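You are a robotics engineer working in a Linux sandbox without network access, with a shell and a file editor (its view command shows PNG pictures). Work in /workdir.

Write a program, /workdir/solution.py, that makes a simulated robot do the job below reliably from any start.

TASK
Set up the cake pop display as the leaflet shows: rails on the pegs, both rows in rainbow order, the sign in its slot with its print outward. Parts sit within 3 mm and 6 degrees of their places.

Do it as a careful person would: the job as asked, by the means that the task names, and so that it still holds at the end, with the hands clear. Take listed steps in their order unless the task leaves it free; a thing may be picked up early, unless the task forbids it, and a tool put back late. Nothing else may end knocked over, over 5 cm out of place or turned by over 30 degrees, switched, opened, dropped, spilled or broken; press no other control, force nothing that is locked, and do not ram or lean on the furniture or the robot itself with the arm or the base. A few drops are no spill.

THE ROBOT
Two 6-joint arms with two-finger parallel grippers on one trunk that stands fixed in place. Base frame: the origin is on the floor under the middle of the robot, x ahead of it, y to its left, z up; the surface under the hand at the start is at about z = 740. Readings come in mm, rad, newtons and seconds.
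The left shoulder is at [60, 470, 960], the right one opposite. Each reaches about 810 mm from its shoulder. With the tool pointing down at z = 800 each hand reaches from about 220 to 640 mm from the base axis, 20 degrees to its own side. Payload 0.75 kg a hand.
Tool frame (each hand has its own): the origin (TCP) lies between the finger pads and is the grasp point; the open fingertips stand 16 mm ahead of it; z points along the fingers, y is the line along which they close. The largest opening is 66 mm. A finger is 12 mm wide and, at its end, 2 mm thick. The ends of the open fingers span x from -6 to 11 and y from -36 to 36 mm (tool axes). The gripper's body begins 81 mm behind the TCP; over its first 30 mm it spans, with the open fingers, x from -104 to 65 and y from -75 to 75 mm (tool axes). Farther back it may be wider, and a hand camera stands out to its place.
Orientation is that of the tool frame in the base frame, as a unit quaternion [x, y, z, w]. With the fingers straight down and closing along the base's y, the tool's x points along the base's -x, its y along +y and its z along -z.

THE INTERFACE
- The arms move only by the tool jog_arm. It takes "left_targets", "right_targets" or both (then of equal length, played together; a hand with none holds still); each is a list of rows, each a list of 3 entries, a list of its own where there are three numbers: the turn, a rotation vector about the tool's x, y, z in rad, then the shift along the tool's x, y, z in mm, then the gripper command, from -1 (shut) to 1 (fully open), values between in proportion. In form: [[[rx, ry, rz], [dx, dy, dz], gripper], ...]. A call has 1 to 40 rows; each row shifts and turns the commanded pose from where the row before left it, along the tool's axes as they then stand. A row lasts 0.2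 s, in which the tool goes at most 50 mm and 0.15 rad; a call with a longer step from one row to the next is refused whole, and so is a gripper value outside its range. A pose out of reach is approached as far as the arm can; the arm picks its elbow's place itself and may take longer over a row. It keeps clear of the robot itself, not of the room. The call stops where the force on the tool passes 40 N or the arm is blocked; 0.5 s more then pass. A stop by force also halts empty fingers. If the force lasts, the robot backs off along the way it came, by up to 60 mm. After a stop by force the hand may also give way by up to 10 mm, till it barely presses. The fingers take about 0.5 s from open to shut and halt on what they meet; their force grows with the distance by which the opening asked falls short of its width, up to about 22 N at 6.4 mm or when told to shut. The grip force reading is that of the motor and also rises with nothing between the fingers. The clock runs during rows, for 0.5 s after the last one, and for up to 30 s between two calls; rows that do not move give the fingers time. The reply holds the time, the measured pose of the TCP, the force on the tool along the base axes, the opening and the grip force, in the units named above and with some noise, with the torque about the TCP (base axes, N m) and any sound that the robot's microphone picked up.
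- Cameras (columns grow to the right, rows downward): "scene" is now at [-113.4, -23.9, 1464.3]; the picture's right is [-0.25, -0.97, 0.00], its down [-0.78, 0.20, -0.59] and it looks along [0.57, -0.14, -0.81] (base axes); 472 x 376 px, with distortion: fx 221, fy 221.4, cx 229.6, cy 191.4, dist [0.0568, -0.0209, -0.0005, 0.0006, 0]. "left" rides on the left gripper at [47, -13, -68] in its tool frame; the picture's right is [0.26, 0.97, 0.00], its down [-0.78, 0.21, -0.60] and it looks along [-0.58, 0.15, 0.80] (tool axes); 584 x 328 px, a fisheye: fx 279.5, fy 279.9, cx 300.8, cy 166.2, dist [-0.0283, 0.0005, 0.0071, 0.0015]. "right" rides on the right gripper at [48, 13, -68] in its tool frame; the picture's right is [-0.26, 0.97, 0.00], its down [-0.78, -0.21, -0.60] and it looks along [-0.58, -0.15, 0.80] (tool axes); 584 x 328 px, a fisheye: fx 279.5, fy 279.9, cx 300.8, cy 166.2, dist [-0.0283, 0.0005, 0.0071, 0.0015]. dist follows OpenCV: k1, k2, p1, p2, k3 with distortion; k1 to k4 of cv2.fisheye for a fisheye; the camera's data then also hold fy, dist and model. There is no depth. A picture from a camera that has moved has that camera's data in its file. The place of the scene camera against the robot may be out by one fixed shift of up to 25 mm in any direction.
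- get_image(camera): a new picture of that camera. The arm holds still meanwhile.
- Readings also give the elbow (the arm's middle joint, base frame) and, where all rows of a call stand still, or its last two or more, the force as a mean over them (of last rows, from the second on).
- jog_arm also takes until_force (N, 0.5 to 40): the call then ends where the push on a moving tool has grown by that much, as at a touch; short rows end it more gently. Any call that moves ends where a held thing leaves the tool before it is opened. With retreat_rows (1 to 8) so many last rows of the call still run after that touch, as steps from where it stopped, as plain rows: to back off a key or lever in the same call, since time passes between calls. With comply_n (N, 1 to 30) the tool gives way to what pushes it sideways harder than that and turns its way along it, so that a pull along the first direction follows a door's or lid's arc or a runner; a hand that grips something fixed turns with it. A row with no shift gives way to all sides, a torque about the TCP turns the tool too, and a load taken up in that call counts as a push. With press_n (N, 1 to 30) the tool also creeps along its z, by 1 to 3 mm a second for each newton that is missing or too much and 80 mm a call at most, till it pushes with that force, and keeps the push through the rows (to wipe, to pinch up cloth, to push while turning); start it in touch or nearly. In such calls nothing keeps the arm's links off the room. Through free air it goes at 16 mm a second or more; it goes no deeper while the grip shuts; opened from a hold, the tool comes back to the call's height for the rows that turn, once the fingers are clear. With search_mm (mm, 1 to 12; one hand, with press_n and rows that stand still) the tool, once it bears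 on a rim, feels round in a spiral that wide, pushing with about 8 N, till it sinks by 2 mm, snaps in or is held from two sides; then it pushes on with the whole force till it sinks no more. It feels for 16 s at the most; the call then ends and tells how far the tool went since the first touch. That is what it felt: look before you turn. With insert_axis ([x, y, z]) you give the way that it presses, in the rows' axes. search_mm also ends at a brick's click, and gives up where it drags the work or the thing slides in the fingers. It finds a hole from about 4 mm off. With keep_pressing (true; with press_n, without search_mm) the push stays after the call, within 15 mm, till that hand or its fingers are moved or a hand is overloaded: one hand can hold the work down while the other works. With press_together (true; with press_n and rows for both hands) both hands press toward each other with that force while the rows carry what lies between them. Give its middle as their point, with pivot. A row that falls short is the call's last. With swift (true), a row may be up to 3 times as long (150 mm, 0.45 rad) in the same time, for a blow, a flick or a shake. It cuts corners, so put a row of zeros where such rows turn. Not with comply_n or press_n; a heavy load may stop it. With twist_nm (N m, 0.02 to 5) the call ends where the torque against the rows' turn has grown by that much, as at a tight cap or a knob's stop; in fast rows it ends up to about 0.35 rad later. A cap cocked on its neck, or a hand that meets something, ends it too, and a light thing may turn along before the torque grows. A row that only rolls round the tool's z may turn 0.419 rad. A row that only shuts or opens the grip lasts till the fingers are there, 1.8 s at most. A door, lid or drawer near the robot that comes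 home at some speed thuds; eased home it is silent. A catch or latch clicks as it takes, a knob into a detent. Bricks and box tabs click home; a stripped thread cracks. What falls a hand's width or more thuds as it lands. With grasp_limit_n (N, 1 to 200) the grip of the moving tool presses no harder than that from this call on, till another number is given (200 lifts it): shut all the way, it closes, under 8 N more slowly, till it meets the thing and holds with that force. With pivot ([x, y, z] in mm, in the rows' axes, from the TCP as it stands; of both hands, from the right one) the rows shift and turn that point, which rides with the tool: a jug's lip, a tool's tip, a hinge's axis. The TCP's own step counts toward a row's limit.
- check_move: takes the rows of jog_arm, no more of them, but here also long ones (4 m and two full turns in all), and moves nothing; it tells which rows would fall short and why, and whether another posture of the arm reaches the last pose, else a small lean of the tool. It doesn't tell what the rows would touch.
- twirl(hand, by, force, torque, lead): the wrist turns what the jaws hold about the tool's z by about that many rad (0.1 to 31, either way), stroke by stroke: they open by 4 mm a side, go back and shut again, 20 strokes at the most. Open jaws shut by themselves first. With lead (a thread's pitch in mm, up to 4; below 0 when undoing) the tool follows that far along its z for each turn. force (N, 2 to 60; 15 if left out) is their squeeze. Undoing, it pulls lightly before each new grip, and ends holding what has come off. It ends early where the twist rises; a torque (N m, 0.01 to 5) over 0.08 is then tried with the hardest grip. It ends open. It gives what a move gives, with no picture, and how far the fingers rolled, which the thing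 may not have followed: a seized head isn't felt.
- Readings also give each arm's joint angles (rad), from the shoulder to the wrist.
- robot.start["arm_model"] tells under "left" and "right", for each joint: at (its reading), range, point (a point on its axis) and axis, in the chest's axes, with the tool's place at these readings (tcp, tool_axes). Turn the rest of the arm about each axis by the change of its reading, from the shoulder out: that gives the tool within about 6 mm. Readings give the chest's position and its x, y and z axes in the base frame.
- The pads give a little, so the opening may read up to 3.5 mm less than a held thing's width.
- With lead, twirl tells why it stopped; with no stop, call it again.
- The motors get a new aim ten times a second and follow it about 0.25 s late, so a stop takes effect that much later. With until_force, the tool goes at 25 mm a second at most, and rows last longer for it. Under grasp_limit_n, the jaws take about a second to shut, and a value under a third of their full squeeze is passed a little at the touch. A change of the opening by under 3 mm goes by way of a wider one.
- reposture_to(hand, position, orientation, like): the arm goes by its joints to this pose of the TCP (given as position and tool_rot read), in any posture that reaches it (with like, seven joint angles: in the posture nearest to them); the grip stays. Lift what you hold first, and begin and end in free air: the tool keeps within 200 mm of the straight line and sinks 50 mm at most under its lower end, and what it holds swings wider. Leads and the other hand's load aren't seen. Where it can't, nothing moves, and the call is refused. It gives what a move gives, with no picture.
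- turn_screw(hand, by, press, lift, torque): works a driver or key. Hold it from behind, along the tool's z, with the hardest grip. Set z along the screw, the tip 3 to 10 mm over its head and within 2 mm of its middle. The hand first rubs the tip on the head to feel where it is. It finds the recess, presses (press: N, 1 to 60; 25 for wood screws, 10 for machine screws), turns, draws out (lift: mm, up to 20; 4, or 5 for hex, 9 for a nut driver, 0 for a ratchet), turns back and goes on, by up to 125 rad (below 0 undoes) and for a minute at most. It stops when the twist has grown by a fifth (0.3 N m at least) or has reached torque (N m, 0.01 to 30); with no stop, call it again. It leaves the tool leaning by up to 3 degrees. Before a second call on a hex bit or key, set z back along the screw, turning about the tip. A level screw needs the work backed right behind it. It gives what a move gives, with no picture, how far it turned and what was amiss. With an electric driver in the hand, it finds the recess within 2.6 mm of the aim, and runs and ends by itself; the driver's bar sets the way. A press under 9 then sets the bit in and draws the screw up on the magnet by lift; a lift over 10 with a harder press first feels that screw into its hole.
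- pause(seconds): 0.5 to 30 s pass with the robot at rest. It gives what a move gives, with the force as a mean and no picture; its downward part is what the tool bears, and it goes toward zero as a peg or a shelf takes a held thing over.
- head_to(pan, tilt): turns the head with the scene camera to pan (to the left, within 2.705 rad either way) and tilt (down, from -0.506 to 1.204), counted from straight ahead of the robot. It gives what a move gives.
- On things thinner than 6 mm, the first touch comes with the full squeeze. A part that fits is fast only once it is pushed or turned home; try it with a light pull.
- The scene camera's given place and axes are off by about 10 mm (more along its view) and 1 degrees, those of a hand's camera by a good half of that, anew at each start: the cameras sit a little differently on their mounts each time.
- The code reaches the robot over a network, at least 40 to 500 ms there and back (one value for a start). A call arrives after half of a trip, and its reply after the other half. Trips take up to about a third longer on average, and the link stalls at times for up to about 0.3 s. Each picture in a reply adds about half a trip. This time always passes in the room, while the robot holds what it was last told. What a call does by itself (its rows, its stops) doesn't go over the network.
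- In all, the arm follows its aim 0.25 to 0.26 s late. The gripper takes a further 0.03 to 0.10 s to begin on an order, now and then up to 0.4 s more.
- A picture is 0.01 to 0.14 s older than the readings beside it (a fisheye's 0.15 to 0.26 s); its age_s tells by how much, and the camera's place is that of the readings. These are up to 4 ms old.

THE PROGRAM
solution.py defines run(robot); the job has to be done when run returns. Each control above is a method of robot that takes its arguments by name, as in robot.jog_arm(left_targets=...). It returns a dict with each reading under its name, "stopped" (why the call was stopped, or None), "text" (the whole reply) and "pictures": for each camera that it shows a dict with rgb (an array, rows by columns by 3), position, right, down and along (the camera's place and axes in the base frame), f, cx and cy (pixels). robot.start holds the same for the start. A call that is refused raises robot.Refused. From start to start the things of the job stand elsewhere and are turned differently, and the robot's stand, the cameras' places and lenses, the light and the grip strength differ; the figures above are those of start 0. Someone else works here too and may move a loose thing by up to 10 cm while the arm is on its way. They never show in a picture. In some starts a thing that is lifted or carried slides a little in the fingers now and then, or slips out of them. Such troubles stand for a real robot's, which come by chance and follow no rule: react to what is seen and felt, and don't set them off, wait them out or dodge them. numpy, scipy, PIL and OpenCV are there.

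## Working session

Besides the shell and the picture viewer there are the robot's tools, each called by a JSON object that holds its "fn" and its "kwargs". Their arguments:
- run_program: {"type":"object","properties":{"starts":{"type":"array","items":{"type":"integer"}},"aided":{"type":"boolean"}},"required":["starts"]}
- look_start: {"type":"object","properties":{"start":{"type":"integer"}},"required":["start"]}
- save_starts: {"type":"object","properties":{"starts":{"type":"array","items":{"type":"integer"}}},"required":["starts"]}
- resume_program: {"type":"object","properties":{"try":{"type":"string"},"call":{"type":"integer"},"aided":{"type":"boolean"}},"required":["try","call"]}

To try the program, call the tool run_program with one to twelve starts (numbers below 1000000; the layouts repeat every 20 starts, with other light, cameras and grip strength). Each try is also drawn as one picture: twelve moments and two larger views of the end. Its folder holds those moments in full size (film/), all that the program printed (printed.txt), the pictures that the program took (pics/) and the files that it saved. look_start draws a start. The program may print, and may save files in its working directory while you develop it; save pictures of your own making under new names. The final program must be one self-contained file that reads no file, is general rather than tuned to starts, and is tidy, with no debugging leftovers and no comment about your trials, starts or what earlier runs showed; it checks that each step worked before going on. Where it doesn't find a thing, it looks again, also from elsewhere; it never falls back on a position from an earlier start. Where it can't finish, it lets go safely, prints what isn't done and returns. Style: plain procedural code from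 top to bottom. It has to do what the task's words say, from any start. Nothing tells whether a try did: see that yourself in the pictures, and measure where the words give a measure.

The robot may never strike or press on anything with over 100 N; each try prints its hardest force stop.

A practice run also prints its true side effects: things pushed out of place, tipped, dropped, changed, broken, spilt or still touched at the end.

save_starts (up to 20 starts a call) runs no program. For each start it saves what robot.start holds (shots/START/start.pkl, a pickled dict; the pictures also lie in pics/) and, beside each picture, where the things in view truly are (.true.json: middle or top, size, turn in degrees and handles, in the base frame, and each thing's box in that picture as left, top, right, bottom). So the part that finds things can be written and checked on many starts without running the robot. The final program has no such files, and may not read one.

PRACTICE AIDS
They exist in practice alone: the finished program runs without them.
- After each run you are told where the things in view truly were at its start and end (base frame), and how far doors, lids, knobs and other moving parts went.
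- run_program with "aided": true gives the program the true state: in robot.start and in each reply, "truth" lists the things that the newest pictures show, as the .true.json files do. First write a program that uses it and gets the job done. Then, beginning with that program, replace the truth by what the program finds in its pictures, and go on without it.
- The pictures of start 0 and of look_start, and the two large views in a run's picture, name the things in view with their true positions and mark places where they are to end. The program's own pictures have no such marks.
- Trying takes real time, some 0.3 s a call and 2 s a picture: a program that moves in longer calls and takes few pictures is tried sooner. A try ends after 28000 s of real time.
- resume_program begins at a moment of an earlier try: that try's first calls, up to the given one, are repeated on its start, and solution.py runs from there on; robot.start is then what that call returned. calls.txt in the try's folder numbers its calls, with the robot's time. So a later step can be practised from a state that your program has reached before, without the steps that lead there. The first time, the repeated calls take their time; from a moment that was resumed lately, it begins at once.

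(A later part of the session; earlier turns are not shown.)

View /workdir/tmp/all0.png

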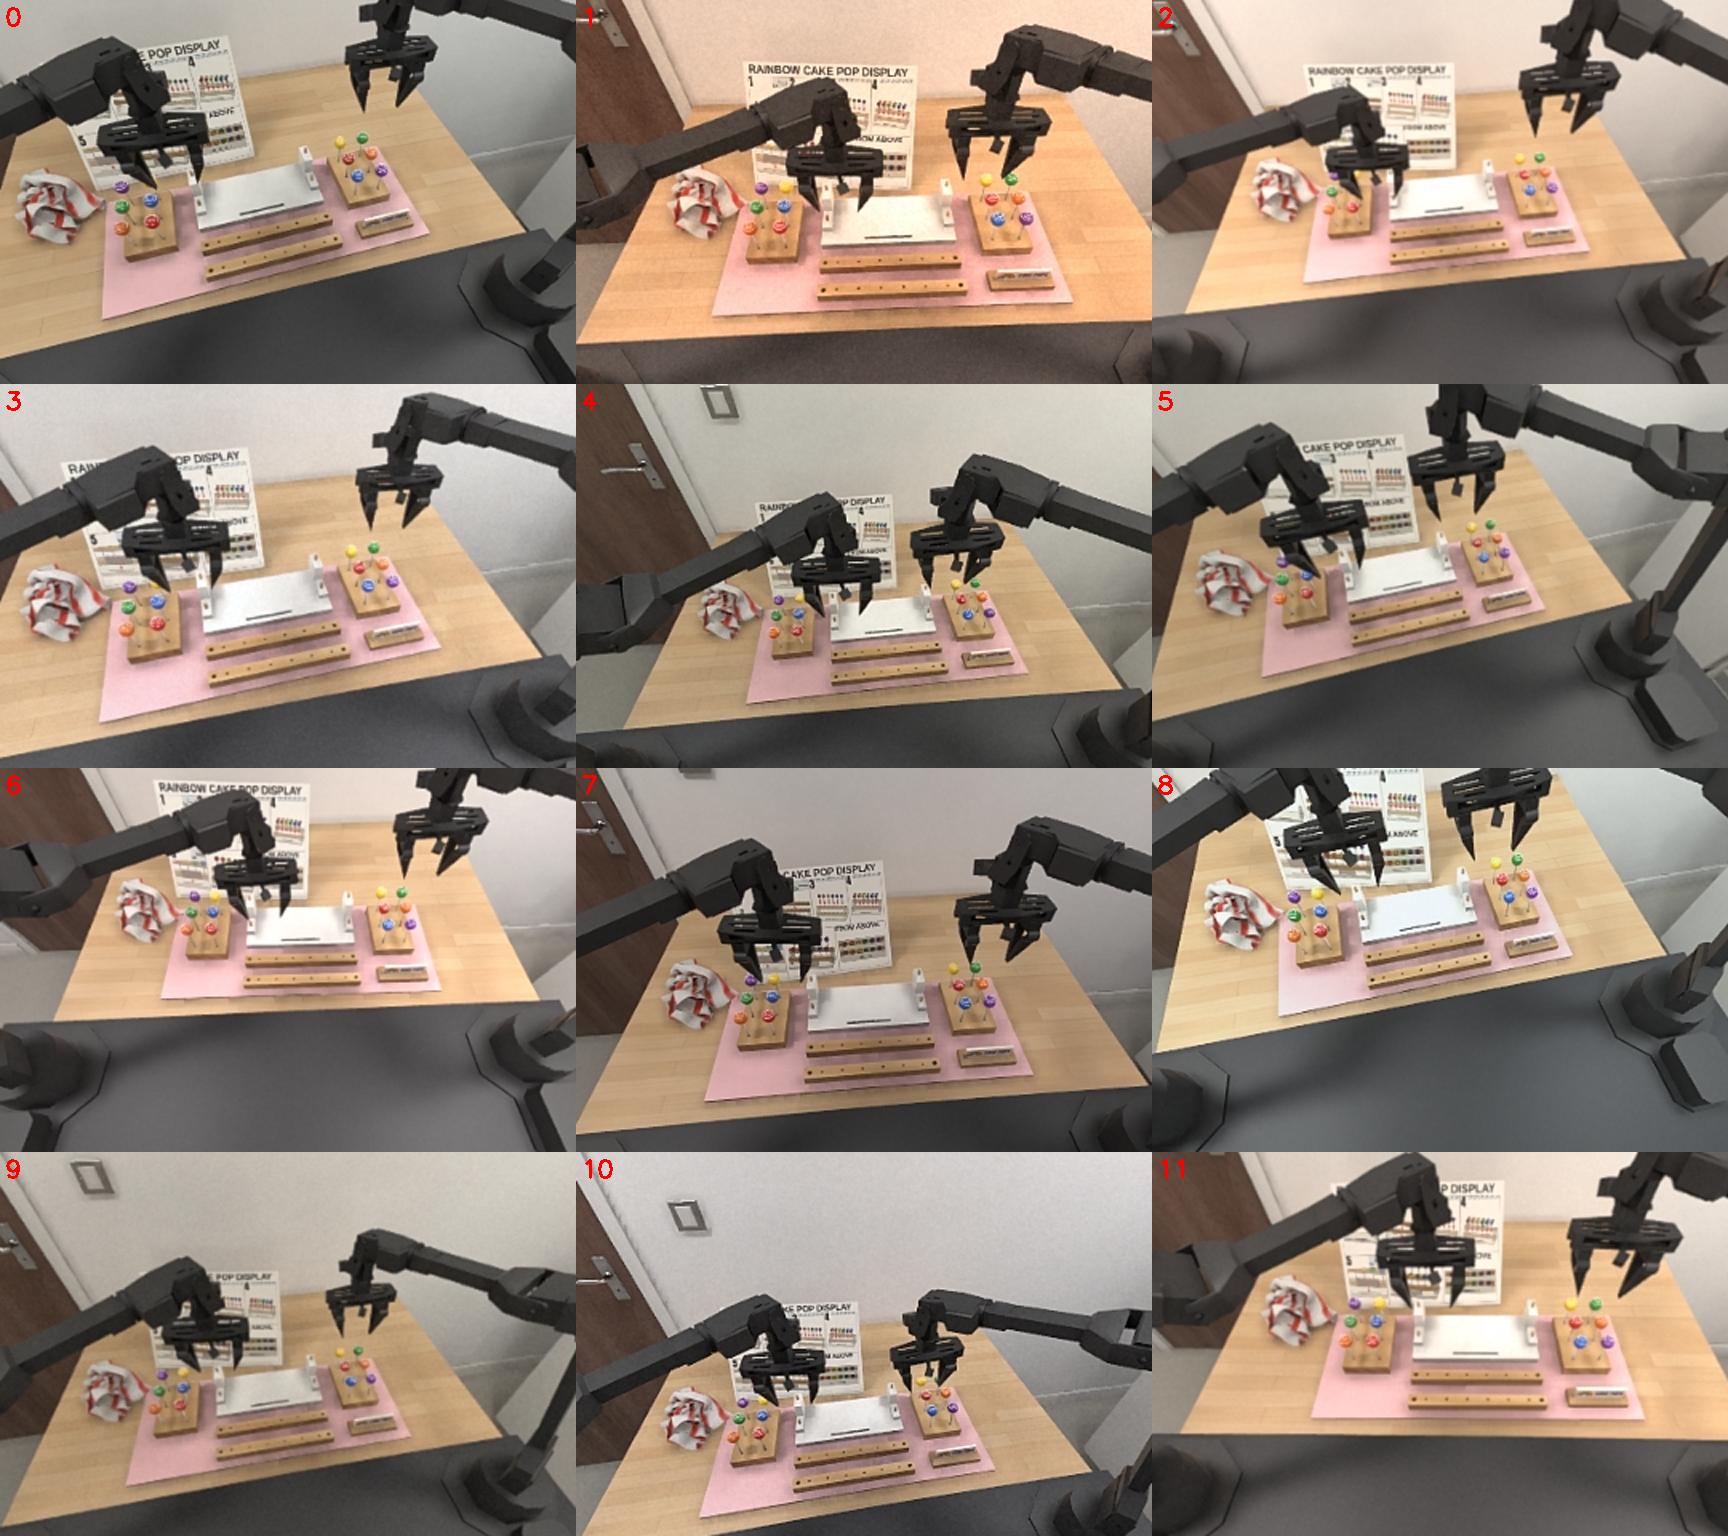

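```bash
mkdir -p /workdir/dev && cd /workdir/dev && cat > geo.py <<'E'
import numpy as np, cv2
from scipy.spatial.transform import Rotation as Rot

def unit(v):
    v = np.asarray(v, float)
    return v / np.linalg.norm(v, axis=-1, keepdims=True)

def cam_pose(pic):
    R = np.column_stack([pic['right'], pic['down'], pic['along']])
    u, _, vt = np.linalg.svd(R)
    return u @ vt, np.array(pic['position'], float)

def proj_cam(pic, P):
    P = np.atleast_2d(P)
    k = pic['dist']
    if pic['model'] == 'fisheye':
        r = np.hypot(P[:, 0], P[:, 1]) + 1e-12
        th = np.arctan2(r, P[:, 2]); t2 = th * th
        d = th * (1 + t2 * (k[0] + t2 * (k[1] + t2 * (k[2] + t2 * k[3]))))
        x, y = P[:, 0] * d / r, P[:, 1] * d / r
    else:
        a, b = P[:, 0] / P[:, 2], P[:, 1] / P[:, 2]
        r2 = a * a + b * b
        g = 1 + r2 * (k[0] + r2 * (k[1] + r2 * k[4]))
        x = a * g + 2 * k[2] * a * b + k[3] * (r2 + 2 * a * a)
        y = b * g + k[2] * (r2 + 2 * b * b) + 2 * k[3] * a * b
    return np.column_stack([pic['f'] * x + pic['cx'], pic['fy'] * y + pic['cy']])

def rays_cam(pic, uv):
    uv = np.atleast_2d(np.asarray(uv, float))
    k = pic['dist']
    if pic['model'] == 'fisheye':
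        x = (uv[:, 0] - pic['cx']) / pic['f']; y = (uv[:, 1] - pic['cy']) / pic['fy']
        d = np.hypot(x, y) + 1e-12
        th = d.copy()
        for _ in range(8):
            t2 = th * th
            th = d / (1 + t2 * (k[0] + t2 * (k[1] + t2 * (k[2] + t2 * k[3]))))
        return np.column_stack([np.sin(th) * x / d, np.sin(th) * y / d, np.cos(th)])
    K = np.array([[pic['f'], 0, pic['cx']], [0, pic['fy'], pic['cy']], [0, 0, 1]])
    n = cv2.undistortPoints(uv[:, None, :], K, np.array(k, float))[:, 0]
    return unit(np.column_stack([n, np.ones(len(n))]))

def proj(pic, P, pose=None):
    R, t = pose or cam_pose(pic)
    return proj_cam(pic, (np.atleast_2d(P) - t) @ R)

def on_plane(pic, uv, z, pose=None):
    R, t = pose or cam_pose(pic)
    d = rays_cam(pic, uv) @ R.T
    return t + d * ((z - t[2]) / d[:, 2])[:, None]
E
cd /workdir && python3 - <<'E'
import sys; sys.path.insert(0,'dev')
from geo import *
import pickle
np.set_printoptions(precision=1,suppress=True)
d=pickle.load(open('shots/0/start.pkl','rb'))
p=d['pictures']['scene']
print(on_plane(p,np.array([[300,507],[598,442]])/3,745))
for z in (900,950,1000,1050): print(z,on_plane(p,np.array([[546,217]])/3,z))
p=d['pictures']['left']
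print(on_plane(p,np.array([[250,89],[286,88],[353,86],[430,87],[515,90],[608,97],[705,110],[762,120]])/2.5,773))
print(on_plane(p,np.array([[720,345]])/2.5,790),on_plane(p,np.array([[700,485]])/2.5,835))
E
```

```text
[[641.8 353.6 745. ]
 [672.7 -78.2 745. ]]
900 [[1056.8  -75.   900. ]]
950 [[953.1 -70.5 950. ]]
1000 [[ 849.4  -66.  1000. ]]
1050 [[ 745.7  -61.4 1050. ]]
[[ 373.4 -157.7  773. ]
 [ 372.  -133.1  773. ]
 [ 368.8  -91.5  773. ]
 [ 365.8  -49.   773. ]
 [ 362.3   -6.7  773. ]
 [ 358.7   36.3  773. ]
 [ 355.9   79.6  773. ]
 [ 354.5  104.9  773. ]]
[[461.9 112.  790. ]] [[512.3 114.9 835. ]]
```

```bash
cd /workdir/dev && cat > xlib.py <<'E'
import pickle
LOG = []
S = {}
def note(tag, r):
    LOG.append((tag, r))
    S['last'] = r if 'left_position' in r else S.get('last')
    return r
def dump():
    pickle.dump(LOG, open('log.pkl', 'wb'))
def pose(h, r=None):
    r = r or S['last']
    return Rot.from_quat(r[h + '_tool_rot']).as_matrix(), np.array(r[h + '_position'], float)
DOWN = np.diag([-1., 1, -1])
def rz(d): return Rot.from_euler('z', d, degrees=True).as_matrix()
def ry(d): return Rot.from_euler('y', d, degrees=True).as_matrix()
def rx(d): return Rot.from_euler('x', d, degrees=True).as_matrix()
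def rows_to(R0, p0, R1, p1, g, step=40., turn=0.13):
    rv = Rot.from_matrix(R0.T @ R1).as_rotvec()
    n = int(max(1, np.ceil(np.linalg.norm(p1 - p0) / step), np.ceil(np.linalg.norm(rv) / turn)))
    rows = []
    R = R0
    for i in range(n):
        rows.append([list(map(float, rv / n)), list(map(float, R.T @ (p1 - p0) / n)), float(g)])
        R = R @ Rot.from_rotvec(rv / n).as_matrix()
    return rows
def init(robot):
    note('start', robot.start)
    for h in ('left', 'right'):
        S[h] = pose(h); S['g' + h] = 1.0
def go(robot, h, p, R=None, g=None, hold=0, step=40., **kw):
    R0, p0 = S[h]
    R = R0 if R is None else R
    if g is not None: S['g' + h] = g
    p = np.array(p, float)
    rows = rows_to(R0, p0, R, p, S['g' + h], step) + [[[0, 0, 0], [0, 0, 0], S['g' + h]]] * hold
    r = note(('go', h, R, p), robot.jog_arm(**{h + '_targets': rows}, **kw))
    S[h] = (R, p)
    Rm, pm = pose(h)
    print(len(LOG) - 1, h, 't', r['t'], 'cmd', p.round(1), 'err', (pm - p).round(1), 'rot', np.degrees(Rot.from_matrix(Rm @ R.T).as_rotvec()).round(1), 'F', r[h + '_force'], 'gap', r[h + '_finger_gap'], r['stopped'], list(r.get('pictures', {})))
    return r
def snap(robot, c):
    r = note(('pic', c), robot.get_image(camera=c))
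    print(len(LOG) - 1, 'pic', c)
    return r['pictures'][c]
E
cat > x1.py <<'E'
def run(robot):
    try:
        init(robot)
        r = go(robot, 'left', [250, 330, 1050], DOWN)
        print(r['text'])
        for i in range(2): go(robot, 'left', [250, 330, 1050], DOWN)
        go(robot, 'right', [250, -420, 1050], DOWN)
        snap(robot, 'scene'); print(LOG[-1][1]['text'], list(LOG[-1][1]))
        for y, z in [(230, 1000), (230, 900), (60, 1000), (60, 900)]:
            go(robot, 'left', [540, y, z + 20], rz(-20) @ ry(-35) @ DOWN, hold=2)
            snap(robot, 'left')
        go(robot, 'left', [470, 100, 900], rz(-20) @ ry(-10) @ DOWN, hold=2); snap(robot, 'left')
        go(robot, 'left', [400, 100, 880], rz(-20) @ DOWN, hold=2); snap(robot, 'left')
        go(robot, 'left', [350, 80, 810], DOWN, hold=2); snap(robot, 'left')
        go(robot, 'left', [350, 80, 950], DOWN, hold=2); snap(robot, 'left')
        for i in range(6): go(robot, 'left', [351 + i, 80, 950])
        for i in range(6): go(robot, 'left', [356, 81 + i, 950])
        for i in range(6): go(robot, 'left', [356, 85 - i, 950])
        for i in range(6): go(robot, 'left', [356, 80, 949 - i])
        go(robot, 'left', [250, 330, 1050], DOWN)
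        go(robot, 'right', [240, -320, 830], DOWN, hold=2); snap(robot, 'right')
        go(robot, 'right', [330, -320, 950], DOWN, hold=2); snap(robot, 'right')
        go(robot, 'right', [380, -100, 950], DOWN, hold=2); snap(robot, 'right')
        go(robot, 'right', [400, -90, 830], DOWN, hold=2); snap(robot, 'right')
        go(robot, 'right', [380, -100, 950], DOWN, hold=2)
    finally:
        dump()
E
cat geo.py xlib.py x1.py > ../solution.py
```

```text
(no output)
```

{"fn": "run_program", "kwargs": {"starts": [0], "aided": true}}

```text
start 0: the program ran to its end; ended at 50 s after 55 calls; force stops 0; side effects: none; picture: runs/003_start0/film.png
truly, at the start (base frame, mm): stepped display stand middle [488.0, -50.0, 794.0], turned -88.0 degrees; wooden rail middle [362.0, -54.0, 760.0], turned -88.0 degrees; wooden rail middle [294.0, -56.0, 760.0], turned -88.0 degrees; red cake pop middle [396.0, 181.0, 805.0], turned -88.0 degrees; orange cake pop middle [394.0, 241.0, 805.0], turned -88.0 degrees; yellow cake pop middle [517.0, 185.0, 805.0], turned -88.0 degrees; green cake pop middle [454.0, 243.0, 805.0], turned -88.0 degrees; blue cake pop middle [456.0, 183.0, 805.0], turned -88.0 degrees; purple cake pop middle [514.0, 245.0, 805.0], turned -88.0 degrees; red cake pop middle [471.0, -281.0, 805.0], turned -88.0 degrees; orange cake pop middle [473.0, -341.0, 805.0], turned -88.0 degrees; yellow cake pop middle [531.0, -279.0, 805.0], turned -88.0 degrees; green cake pop middle [533.0, -339.0, 805.0], turned -88.0 degrees; blue cake pop middle [411.0, -283.0, 805.0], turned -88.0 degrees; purple cake pop middle [413.0, -343.0, 805.0], turned -88.0 degrees; name sign middle [319.0, -327.0, 774.0], turned -88.0 degrees
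truly, at the end (base frame, mm): stepped display stand middle [488.0, -50.0, 794.0], turned -88.0 degrees; wooden rail middle [362.0, -54.0, 760.0], turned -88.0 degrees; wooden rail middle [294.0, -56.0, 760.0], turned -88.0 degrees; red cake pop middle [396.0, 181.0, 805.0], turned -88.0 degrees; orange cake pop middle [394.0, 241.0, 805.0], turned -88.0 degrees; yellow cake pop middle [517.0, 185.0, 805.0], turned -88.0 degrees; green cake pop middle [454.0, 243.0, 805.0], turned -88.0 degrees; blue cake pop middle [456.0, 183.0, 805.0], turned -88.0 degrees; purple cake pop middle [514.0, 245.0, 805.0], turned -88.0 degrees; red cake pop middle [471.0, -281.0, 805.0], turned -88.0 degrees; orange cake pop middle [473.0, -341.0, 805.0], turned -88.0 degrees; yellow cake pop middle [531.0, -279.0, 805.0], turned -88.0 degrees; green cake pop middle [533.0, -339.0, 805.0], turned -88.0 degrees; blue cake pop middle [411.0, -283.0, 805.0], turned -88.0 degrees; purple cake pop middle [413.0, -343.0, 805.0], turned -88.0 degrees; name sign middle [319.0, -327.0, 774.0], turned -88.0 degrees
[-0.7 -1.9 -2.6] rot [0.3 0.2 0.2] F [3.9, -5.1, 1.2] gap 65.9 None []
31 left t 27.4 cmd [356.  84. 950.] err [-0.2 -2.1 -2.9] rot [0.3 0.3 0.2] F [5.0, -6.7, 0.5] gap 65.9 None []
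32 left t 28.2 cmd [356.  85. 950.] err [-1.  -0.7 -7. ] rot [0.8 0.5 0.2] F [6.0, -9.3, 1.5] gap 65.9 None []
33 left t 29.0 cmd [356.  86. 950.] err [-1.  -1.6 -7.1] rot [0.8 0.5 0.2] F [6.7, -9.0, 0.7] gap 65.9 None []
34 left t 29.8 cmd [356.  85. 950.] err [-1.  -0.5 -7. ] rot [0.8 0.5 0.2] F [4.6, -5.9, -0.1] gap 65.9 None []
35 left t 30.6 cmd [356.  84. 950.] err [-1.   0.5 -6.9] rot [0.8 0.5 0.2] F [1.8, -3.0, -1.8] gap 65.9 None []
36 left t 31.3 cmd [356.  83. 950.] err [-0.4  0.9 -5.6] rot [0.6 0.3 0.2] F [-2.4, 3.1, -3.0] gap 65.9 None []
37 left t 32.1 cmd [356.  82. 950.] err [-0.3  1.7 -5.2] rot [0.6 0.3 0.2] F [-2.3, 3.9, -2.5] gap 65.9 None []
38 left t 32.9 cmd [356.  81. 950.] err [ 0.3  0.5 -1.8] rot [0.3 0.1 0.2] F [-4.0, 5.5, -2.9] gap 65.9 None []
39 left t 33.6 cmd [356.  80. 950.] err [1.2 0.5 0.9] rot [0.  0.  0.2] F [-5.0, 7.4, -2.6] gap 65.9 None []
40 left t 34.4 cmd [356.  80. 949.] err [1.  0.3 2. ] rot [0.  0.  0.2] F [-0.8, 1.7, -0.5] gap 65.9 None []
41 left t 35.1 cmd [356.  80. 948.] err [1.  0.2 3. ] rot [0.  0.  0.2] F [-1.3, 2.6, 1.2] gap 65.9 None []
42 left t 35.9 cmd [356.  80. 947.] err [ 1.3 -0.3  3.5] rot [-0.1 -0.2  0.2] F [2.8, -2.2, 4.0] gap 65.9 None []
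43 left t 36.6 cmd [356.  80. 946.] err [ 1.5 -0.5  4.4] rot [-0.2 -0.2  0.2] F [0.1, -0.1, 2.8] gap 65.9 None []
44 left t 37.4 cmd [356.  80. 945.] err [1.  0.  3.3] rot [-0.1 -0.2  0.2] F [2.4, -2.8, 2.5] gap 65.9 None []
45 left t 38.2 cmd [356.  80. 944.] err [ 1.1 -0.3  4.1] rot [-0.2 -0.2  0.2] F [1.0, -0.5, 2.4] gap 65.9 None []
46 left t 40.3 cmd [ 250.  330. 1050.] err [ 1.7 -2.3 -1.9] rot [-0.5 -0.3  0.3] F [4.0, -2.7, 1.7] gap 65.9 None []
47 right t 42.7 cmd [ 240. -320.  830.] err [8.1 4.3 4.6] rot [ 0.3 -0.7 -0.2] F [0.2, -0.1, 2.6] gap 65.9 None []
48 pic right
49 right t 44.5 cmd [ 330. -320.  950.] err [-1.7 -1.4 -3.8] rot [-0.5  0.5 -0.1] F [-1.1, 0.5, -4.0] gap 65.9 None []
50 pic right
51 right t 46.8 cmd [ 380. -100.  950.] err [-1.3  0.6 -0.2] rot [-0.3 -0.1  0. ] F [-6.4, -6.9, -1.4] gap 65.9 None []
52 pic right
53 right t 48.6 cmd [400. -90. 830.] err [1.  2.6 2.9] rot [-0.2 -0.2 -0.2] F [-2.5, -3.2, 2.1] gap 65.9 None []
54 pic right
55 right t 50.5 cmd [ 380. -100.  950.] err [ -1.2  -2.6 -14.2] rot [-1.5  0.9 -0.1] F [0.6, 0.6, -4.6] gap 65.9 None []
```

```bash
cd /workdir/runs/003_start0; ls . pics film; head -60 printed.txt; head -5 calls.txt | cut -c1-300
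```

```text
.:
calls.txt
film
film.png
log.pkl
pics
printed.txt
solution.py

film:
00_0s.png
01_5s.png
02_5s.png
03_11s.png
04_18s.png
05_24s.png
06_24s.png
07_29s.png
08_34s.png
09_40s.png
10_47s.png
11_50s.png

pics:
000_left.json
000_left.png
000_right.json
000_right.png
000_scene.json
000_scene.png
006_scene.json
006_scene.png
008_left.json
008_left.png
010_left.json
010_left.png
013_left.json
013_left.png
015_left.json
015_left.png
017_left.json
017_left.png
019_left.json
019_left.png
022_left.json
022_left.png
024_left.json
024_left.png
055_right.json
055_right.png
057_right.json
057_right.png
060_right.json
060_right.png
062_right.json
062_right.png
1 left t 2.0 cmd [ 250.  330. 1050.] err [ 1.1 -2.4 -0.6] rot [-0.3 -0.3  0.2] F [4.4, -3.0, 1.9] gap 65.9 None []
t: 2.0
left_position: [251.1, 327.6, 1049.4]
left_tool_rot: [-0.002, 1.0, -0.003, 0.003]
left_force: [4.4, -3.0, 1.9]
left_moment: [-0.08, -0.18, 0.03]
left_finger_gap: 65.9
left_gripper_force: 0.1
left_joint angles: [0.641, -0.403, 0.0, 2.007, 0.0, 1.531, 0.644]
left_elbow: [10.0, 508.0, 1259.1]
right_position: [412.1, -305.4, 1036.1]
right_tool_rot: [-0.002, 1.0, -0.004, -0.006]
right_force: [0.1, -0.2, 0.5]
right_moment: [-0.01, 0.09, 0.03]
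right_finger_gap: 65.9
right_gripper_force: 0.0
right_joint angles: [0.44, 0.11, 0.0, 1.511, -0.003, 1.534, 0.435]
right_elbow: [143.9, -431.2, 1252.1]
left joints allow a turn about the tool's z of: [3.665, -2.269]
chest position: [0.0, -0.2, 959.9]
chest axes: [[1.0, 0.0, 0.0], [0.0, 1.0, 0.0], [0.0, 0.0, 1.0]]
head pan, tilt: [-0.25, 0.944]
2 left t 2.7 cmd [ 250.  330. 1050.] err [-0.3 -1.2 -1.5] rot [-0.3 -0.2  0. ] F [2.6, -2.5, 1.4] gap 65.9 None []
3 left t 3.5 cmd [ 250.  330. 1050.] err [-0.4 -1.1 -1.6] rot [-0.3 -0.2  0. ] F [3.2, -4.2, 1.2] gap 65.9 None []
4 right t 5.0 cmd [ 250. -420. 1050.] err [1.8 2.8 0.5] rot [ 0.2 -0.5 -0.1] F [3.0, 1.6, 2.5] gap 65.9 None []
5 pic scene
taken ['stopped', 'text', 'taken', 'truth', 'pictures']
6 left t 7.7 cmd [ 540.  230. 1020.] err [-4.   2.6 -0.7] rot [-0.4  0.4  0. ] F [-4.4, 2.0, -0.7] gap 65.9 None []
7 pic left
8 left t 9.3 cmd [540. 230. 920.] err [-0.7  0.6  5.1] rot [-0.9 -0.1  0.1] F [1.1, -0.7, 3.3] gap 65.9 None []
9 pic left
10 left t 11.4 cmd [ 540.   60. 1020.] err [-4.2  2.2  1.1] rot [-0.3  0.3 -0.2] F [-7.4, 8.6, -3.4] gap 65.9 None []
11 pic left
12 left t 13.0 cmd [540.  60. 920.] err [ 0.2 -1.2  6.9] rot [-0.6 -0.1  0.1] F [1.1, -0.4, 2.9] gap 65.9 None []
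13 pic left
14 left t 14.8 cmd [470. 100. 900.] err [ -3.1   0.2 -11.7] rot [0.8 1.1 0.2] F [3.0, -1.9, -3.9] gap 65.9 None []
15 pic left
16 left t 16.3 cmd [400. 100. 880.] err [ 1.1  0.3 -9.6] rot [ 0.5  0.3 -0.3] F [6.4, -7.9, -2.5] gap 65.9 None []
17 pic left
18 left t 17.9 cmd [350.  80. 810.] err [ 3.5 -0.3  7.6] rot [-0.5 -0.5  0.1] F [1.2, -1.0, 3.6] gap 65.9 None []
19 pic left
20 left t 19.8 cmd [350.  80. 950.] err [ -1.7   2.2 -13.4] rot [1.1 0.8 0.2] F [0.7, -0.7, -3.5] gap 65.9 None []
21 pic left
22 left t 20.6 cmd [351.  80. 950.] err [ -2.    1.2 -10.3] rot [1.  0.7 0.2] F [-0.1, 0.9, -4.2] gap 65.9 None []
23 left t 21.4 cmd [352.  80. 950.] err [-2.1  0.1 -7.2] rot [0.8 0.5 0.2] F [-1.0, 3.3, -3.1] gap 65.9 None []
24 left t 22.1 cmd [353.  80. 950.] err [-1.9  0.5 -6.6] rot [0.7 0.5 0.2] F [-1.8, 3.4, -2.4] gap 65.9 None []
25 left t 22.9 cmd [354.  80. 950.] err [-1.5  0.8 -5.8] rot [0.6 0.3 0.2] F [-2.8, 2.8, -2.9] gap 65.9 None []
26 left t 23.7 cmd [355.  80. 950.] err [-1.6  0.  -2.9] rot [0.3 0.2 0.2] F [-3.4, 4.7, -2.6] gap 65.9 None []
27 left t 24.4 cmd [356.  80. 950.] err [-2.   0.1 -2.9] rot [0.3 0.2 0.2] F [-3.7, 3.8, -2.1] gap 65.9 None []
28 left t 25.2 cmd [356.  81. 950.] err [-1.2 -0.4 -2.7] rot [0.3 0.2 0.2] F [1.3, -0.9, 0.0] gap 65.9 None []
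29 left t 25.9 cmd [356.  82. 950.] err [-0.7 -1.  -2.6] rot [0.3 0.2 0.2] F [2.2, -1.5, -0.5] gap 65.9 None []
30 left t 26.7 cmd [356.  83. 950.] err [-0.7 -1.9 -2.6] rot [0.3 0.2 0.2] F [3.9, -5.1, 1.2] gap 65.9 None []
31 left t 27.4 cmd [356.  84. 950.] err [-0.2 -2.1 -2.9] rot [0.3 0.3 0.2] F [5.0, -6.7, 0.5] gap 65.9 None []
32 left t 28.2 cmd [356.  85. 950.] err [-1.  -0.7 -7. ] rot [0.8 0.5 0.2] F [6.0, -9.3, 1.5] gap 65.9 None []
33 left t 29.0 cmd [356.  86. 950.] err [-1.  -1.6 -7.1] rot [0.8 0.5 0.2] F [6.7, -9.0, 0.7] gap 65.9 None []
34 left t 29.8 cmd [356.  85. 950.] err [-1.  -0.5 -7. ] rot [0.8 0.5 0.2] F [4.6, -5.9, -0.1] gap 65.9 None []
35 left t 30.6 cmd [356.  84. 950.] err [-1.   0.5 -6.9] rot [0.8 0.5 0.2] F [1.8, -3.0, -1.8] gap 65.9 None []
36 left t 31.3 cmd [356.  83. 950.] err [-0.4  0.9 -5.6] rot [0.6 0.3 0.2] F [-2.4, 3.1, -3.0] gap 65.9 None []
37 left t 32.1 cmd [356.  82. 950.] err [-0.3  1.7 -5.2] rot [0.6 0.3 0.2] F [-2.3, 3.9, -2.5] gap 65.9 None []
38 left t 32.9 cmd [356.  81. 950.] err [ 0.3  0.5 -1.8] rot [0.3 0.1 0.2] F [-4.0, 5.5, -2.9] gap 65.9 None []
1 2.0 s jog_arm
2 2.7 s jog_arm
3 3.5 s jog_arm
4 5.0 s jog_arm
5 5.1 s get_image
```

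View /workdir/runs/003_start0/film.png

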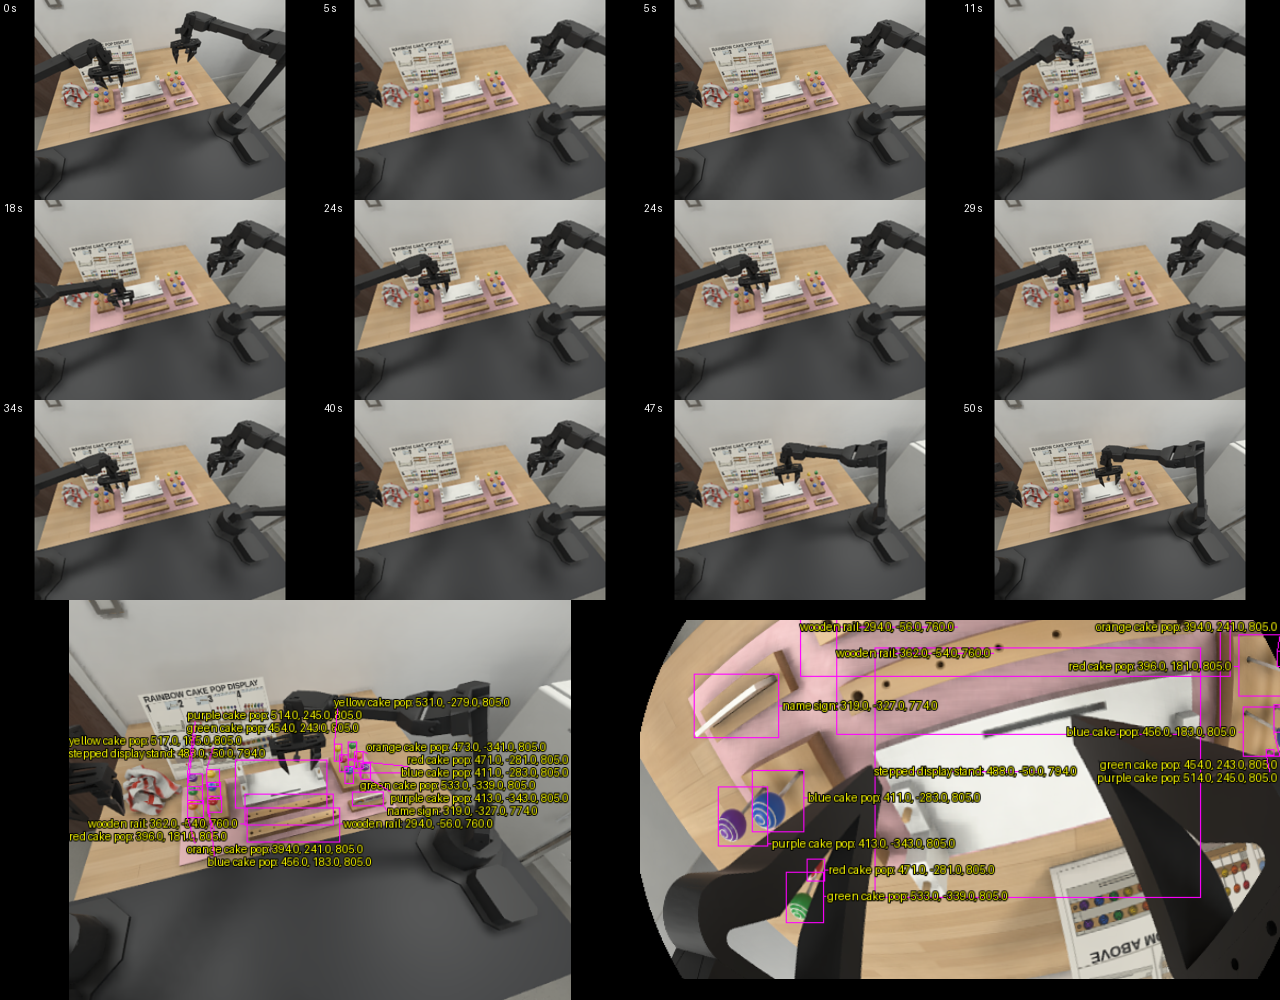

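```bash
cd /workdir && cat > dev/mont.py <<'E'
import sys,pickle,cv2,numpy as np
def mont(ims,cols,out,scale=1.0,labels=None):
    ims=[cv2.resize(i,None,fx=scale,fy=scale,interpolation=cv2.INTER_CUBIC) for i in ims]
    H=max(i.shape[0] for i in ims);W=max(i.shape[1] for i in ims)
    rows=(len(ims)+cols-1)//cols
    M=np.zeros((rows*H,cols*W,3),np.uint8)
    for k,i in enumerate(ims):
        if i.ndim==2: i=np.dstack([i]*3)
        i=np.ascontiguousarray(i)
        if labels: cv2.putText(i,str(labels[k]),(4,16),0,0.55,(255,0,0),2)
        M[k//cols*H:k//cols*H+i.shape[0],k%cols*W:k%cols*W+i.shape[1]]=i
    cv2.imwrite(out,M[...,::-1])
if __name__=='__main__':
    L=pickle.load(open(sys.argv[1]+'/log.pkl','rb'))
    idx=[int(a) for a in sys.argv[2].split(',')]
    ims=[list(L[i][1]['pictures'].values())[0]['rgb'] for i in idx]
    if len(sys.argv)>5: ims=[i[::-1,::-1] for i in ims]
    mont(ims,int(sys.argv[3]),'/workdir/tmp/m.png',float(sys.argv[4]),idx)
E
python3 dev/mont.py runs/003_start0 7,9,11,13 2 1.6 r; cp tmp/m.png tmp/m1.png; python3 dev/mont.py runs/003_start0 15,17,19,48,50,54 2 1.5 r
```

```text
(no output)
```

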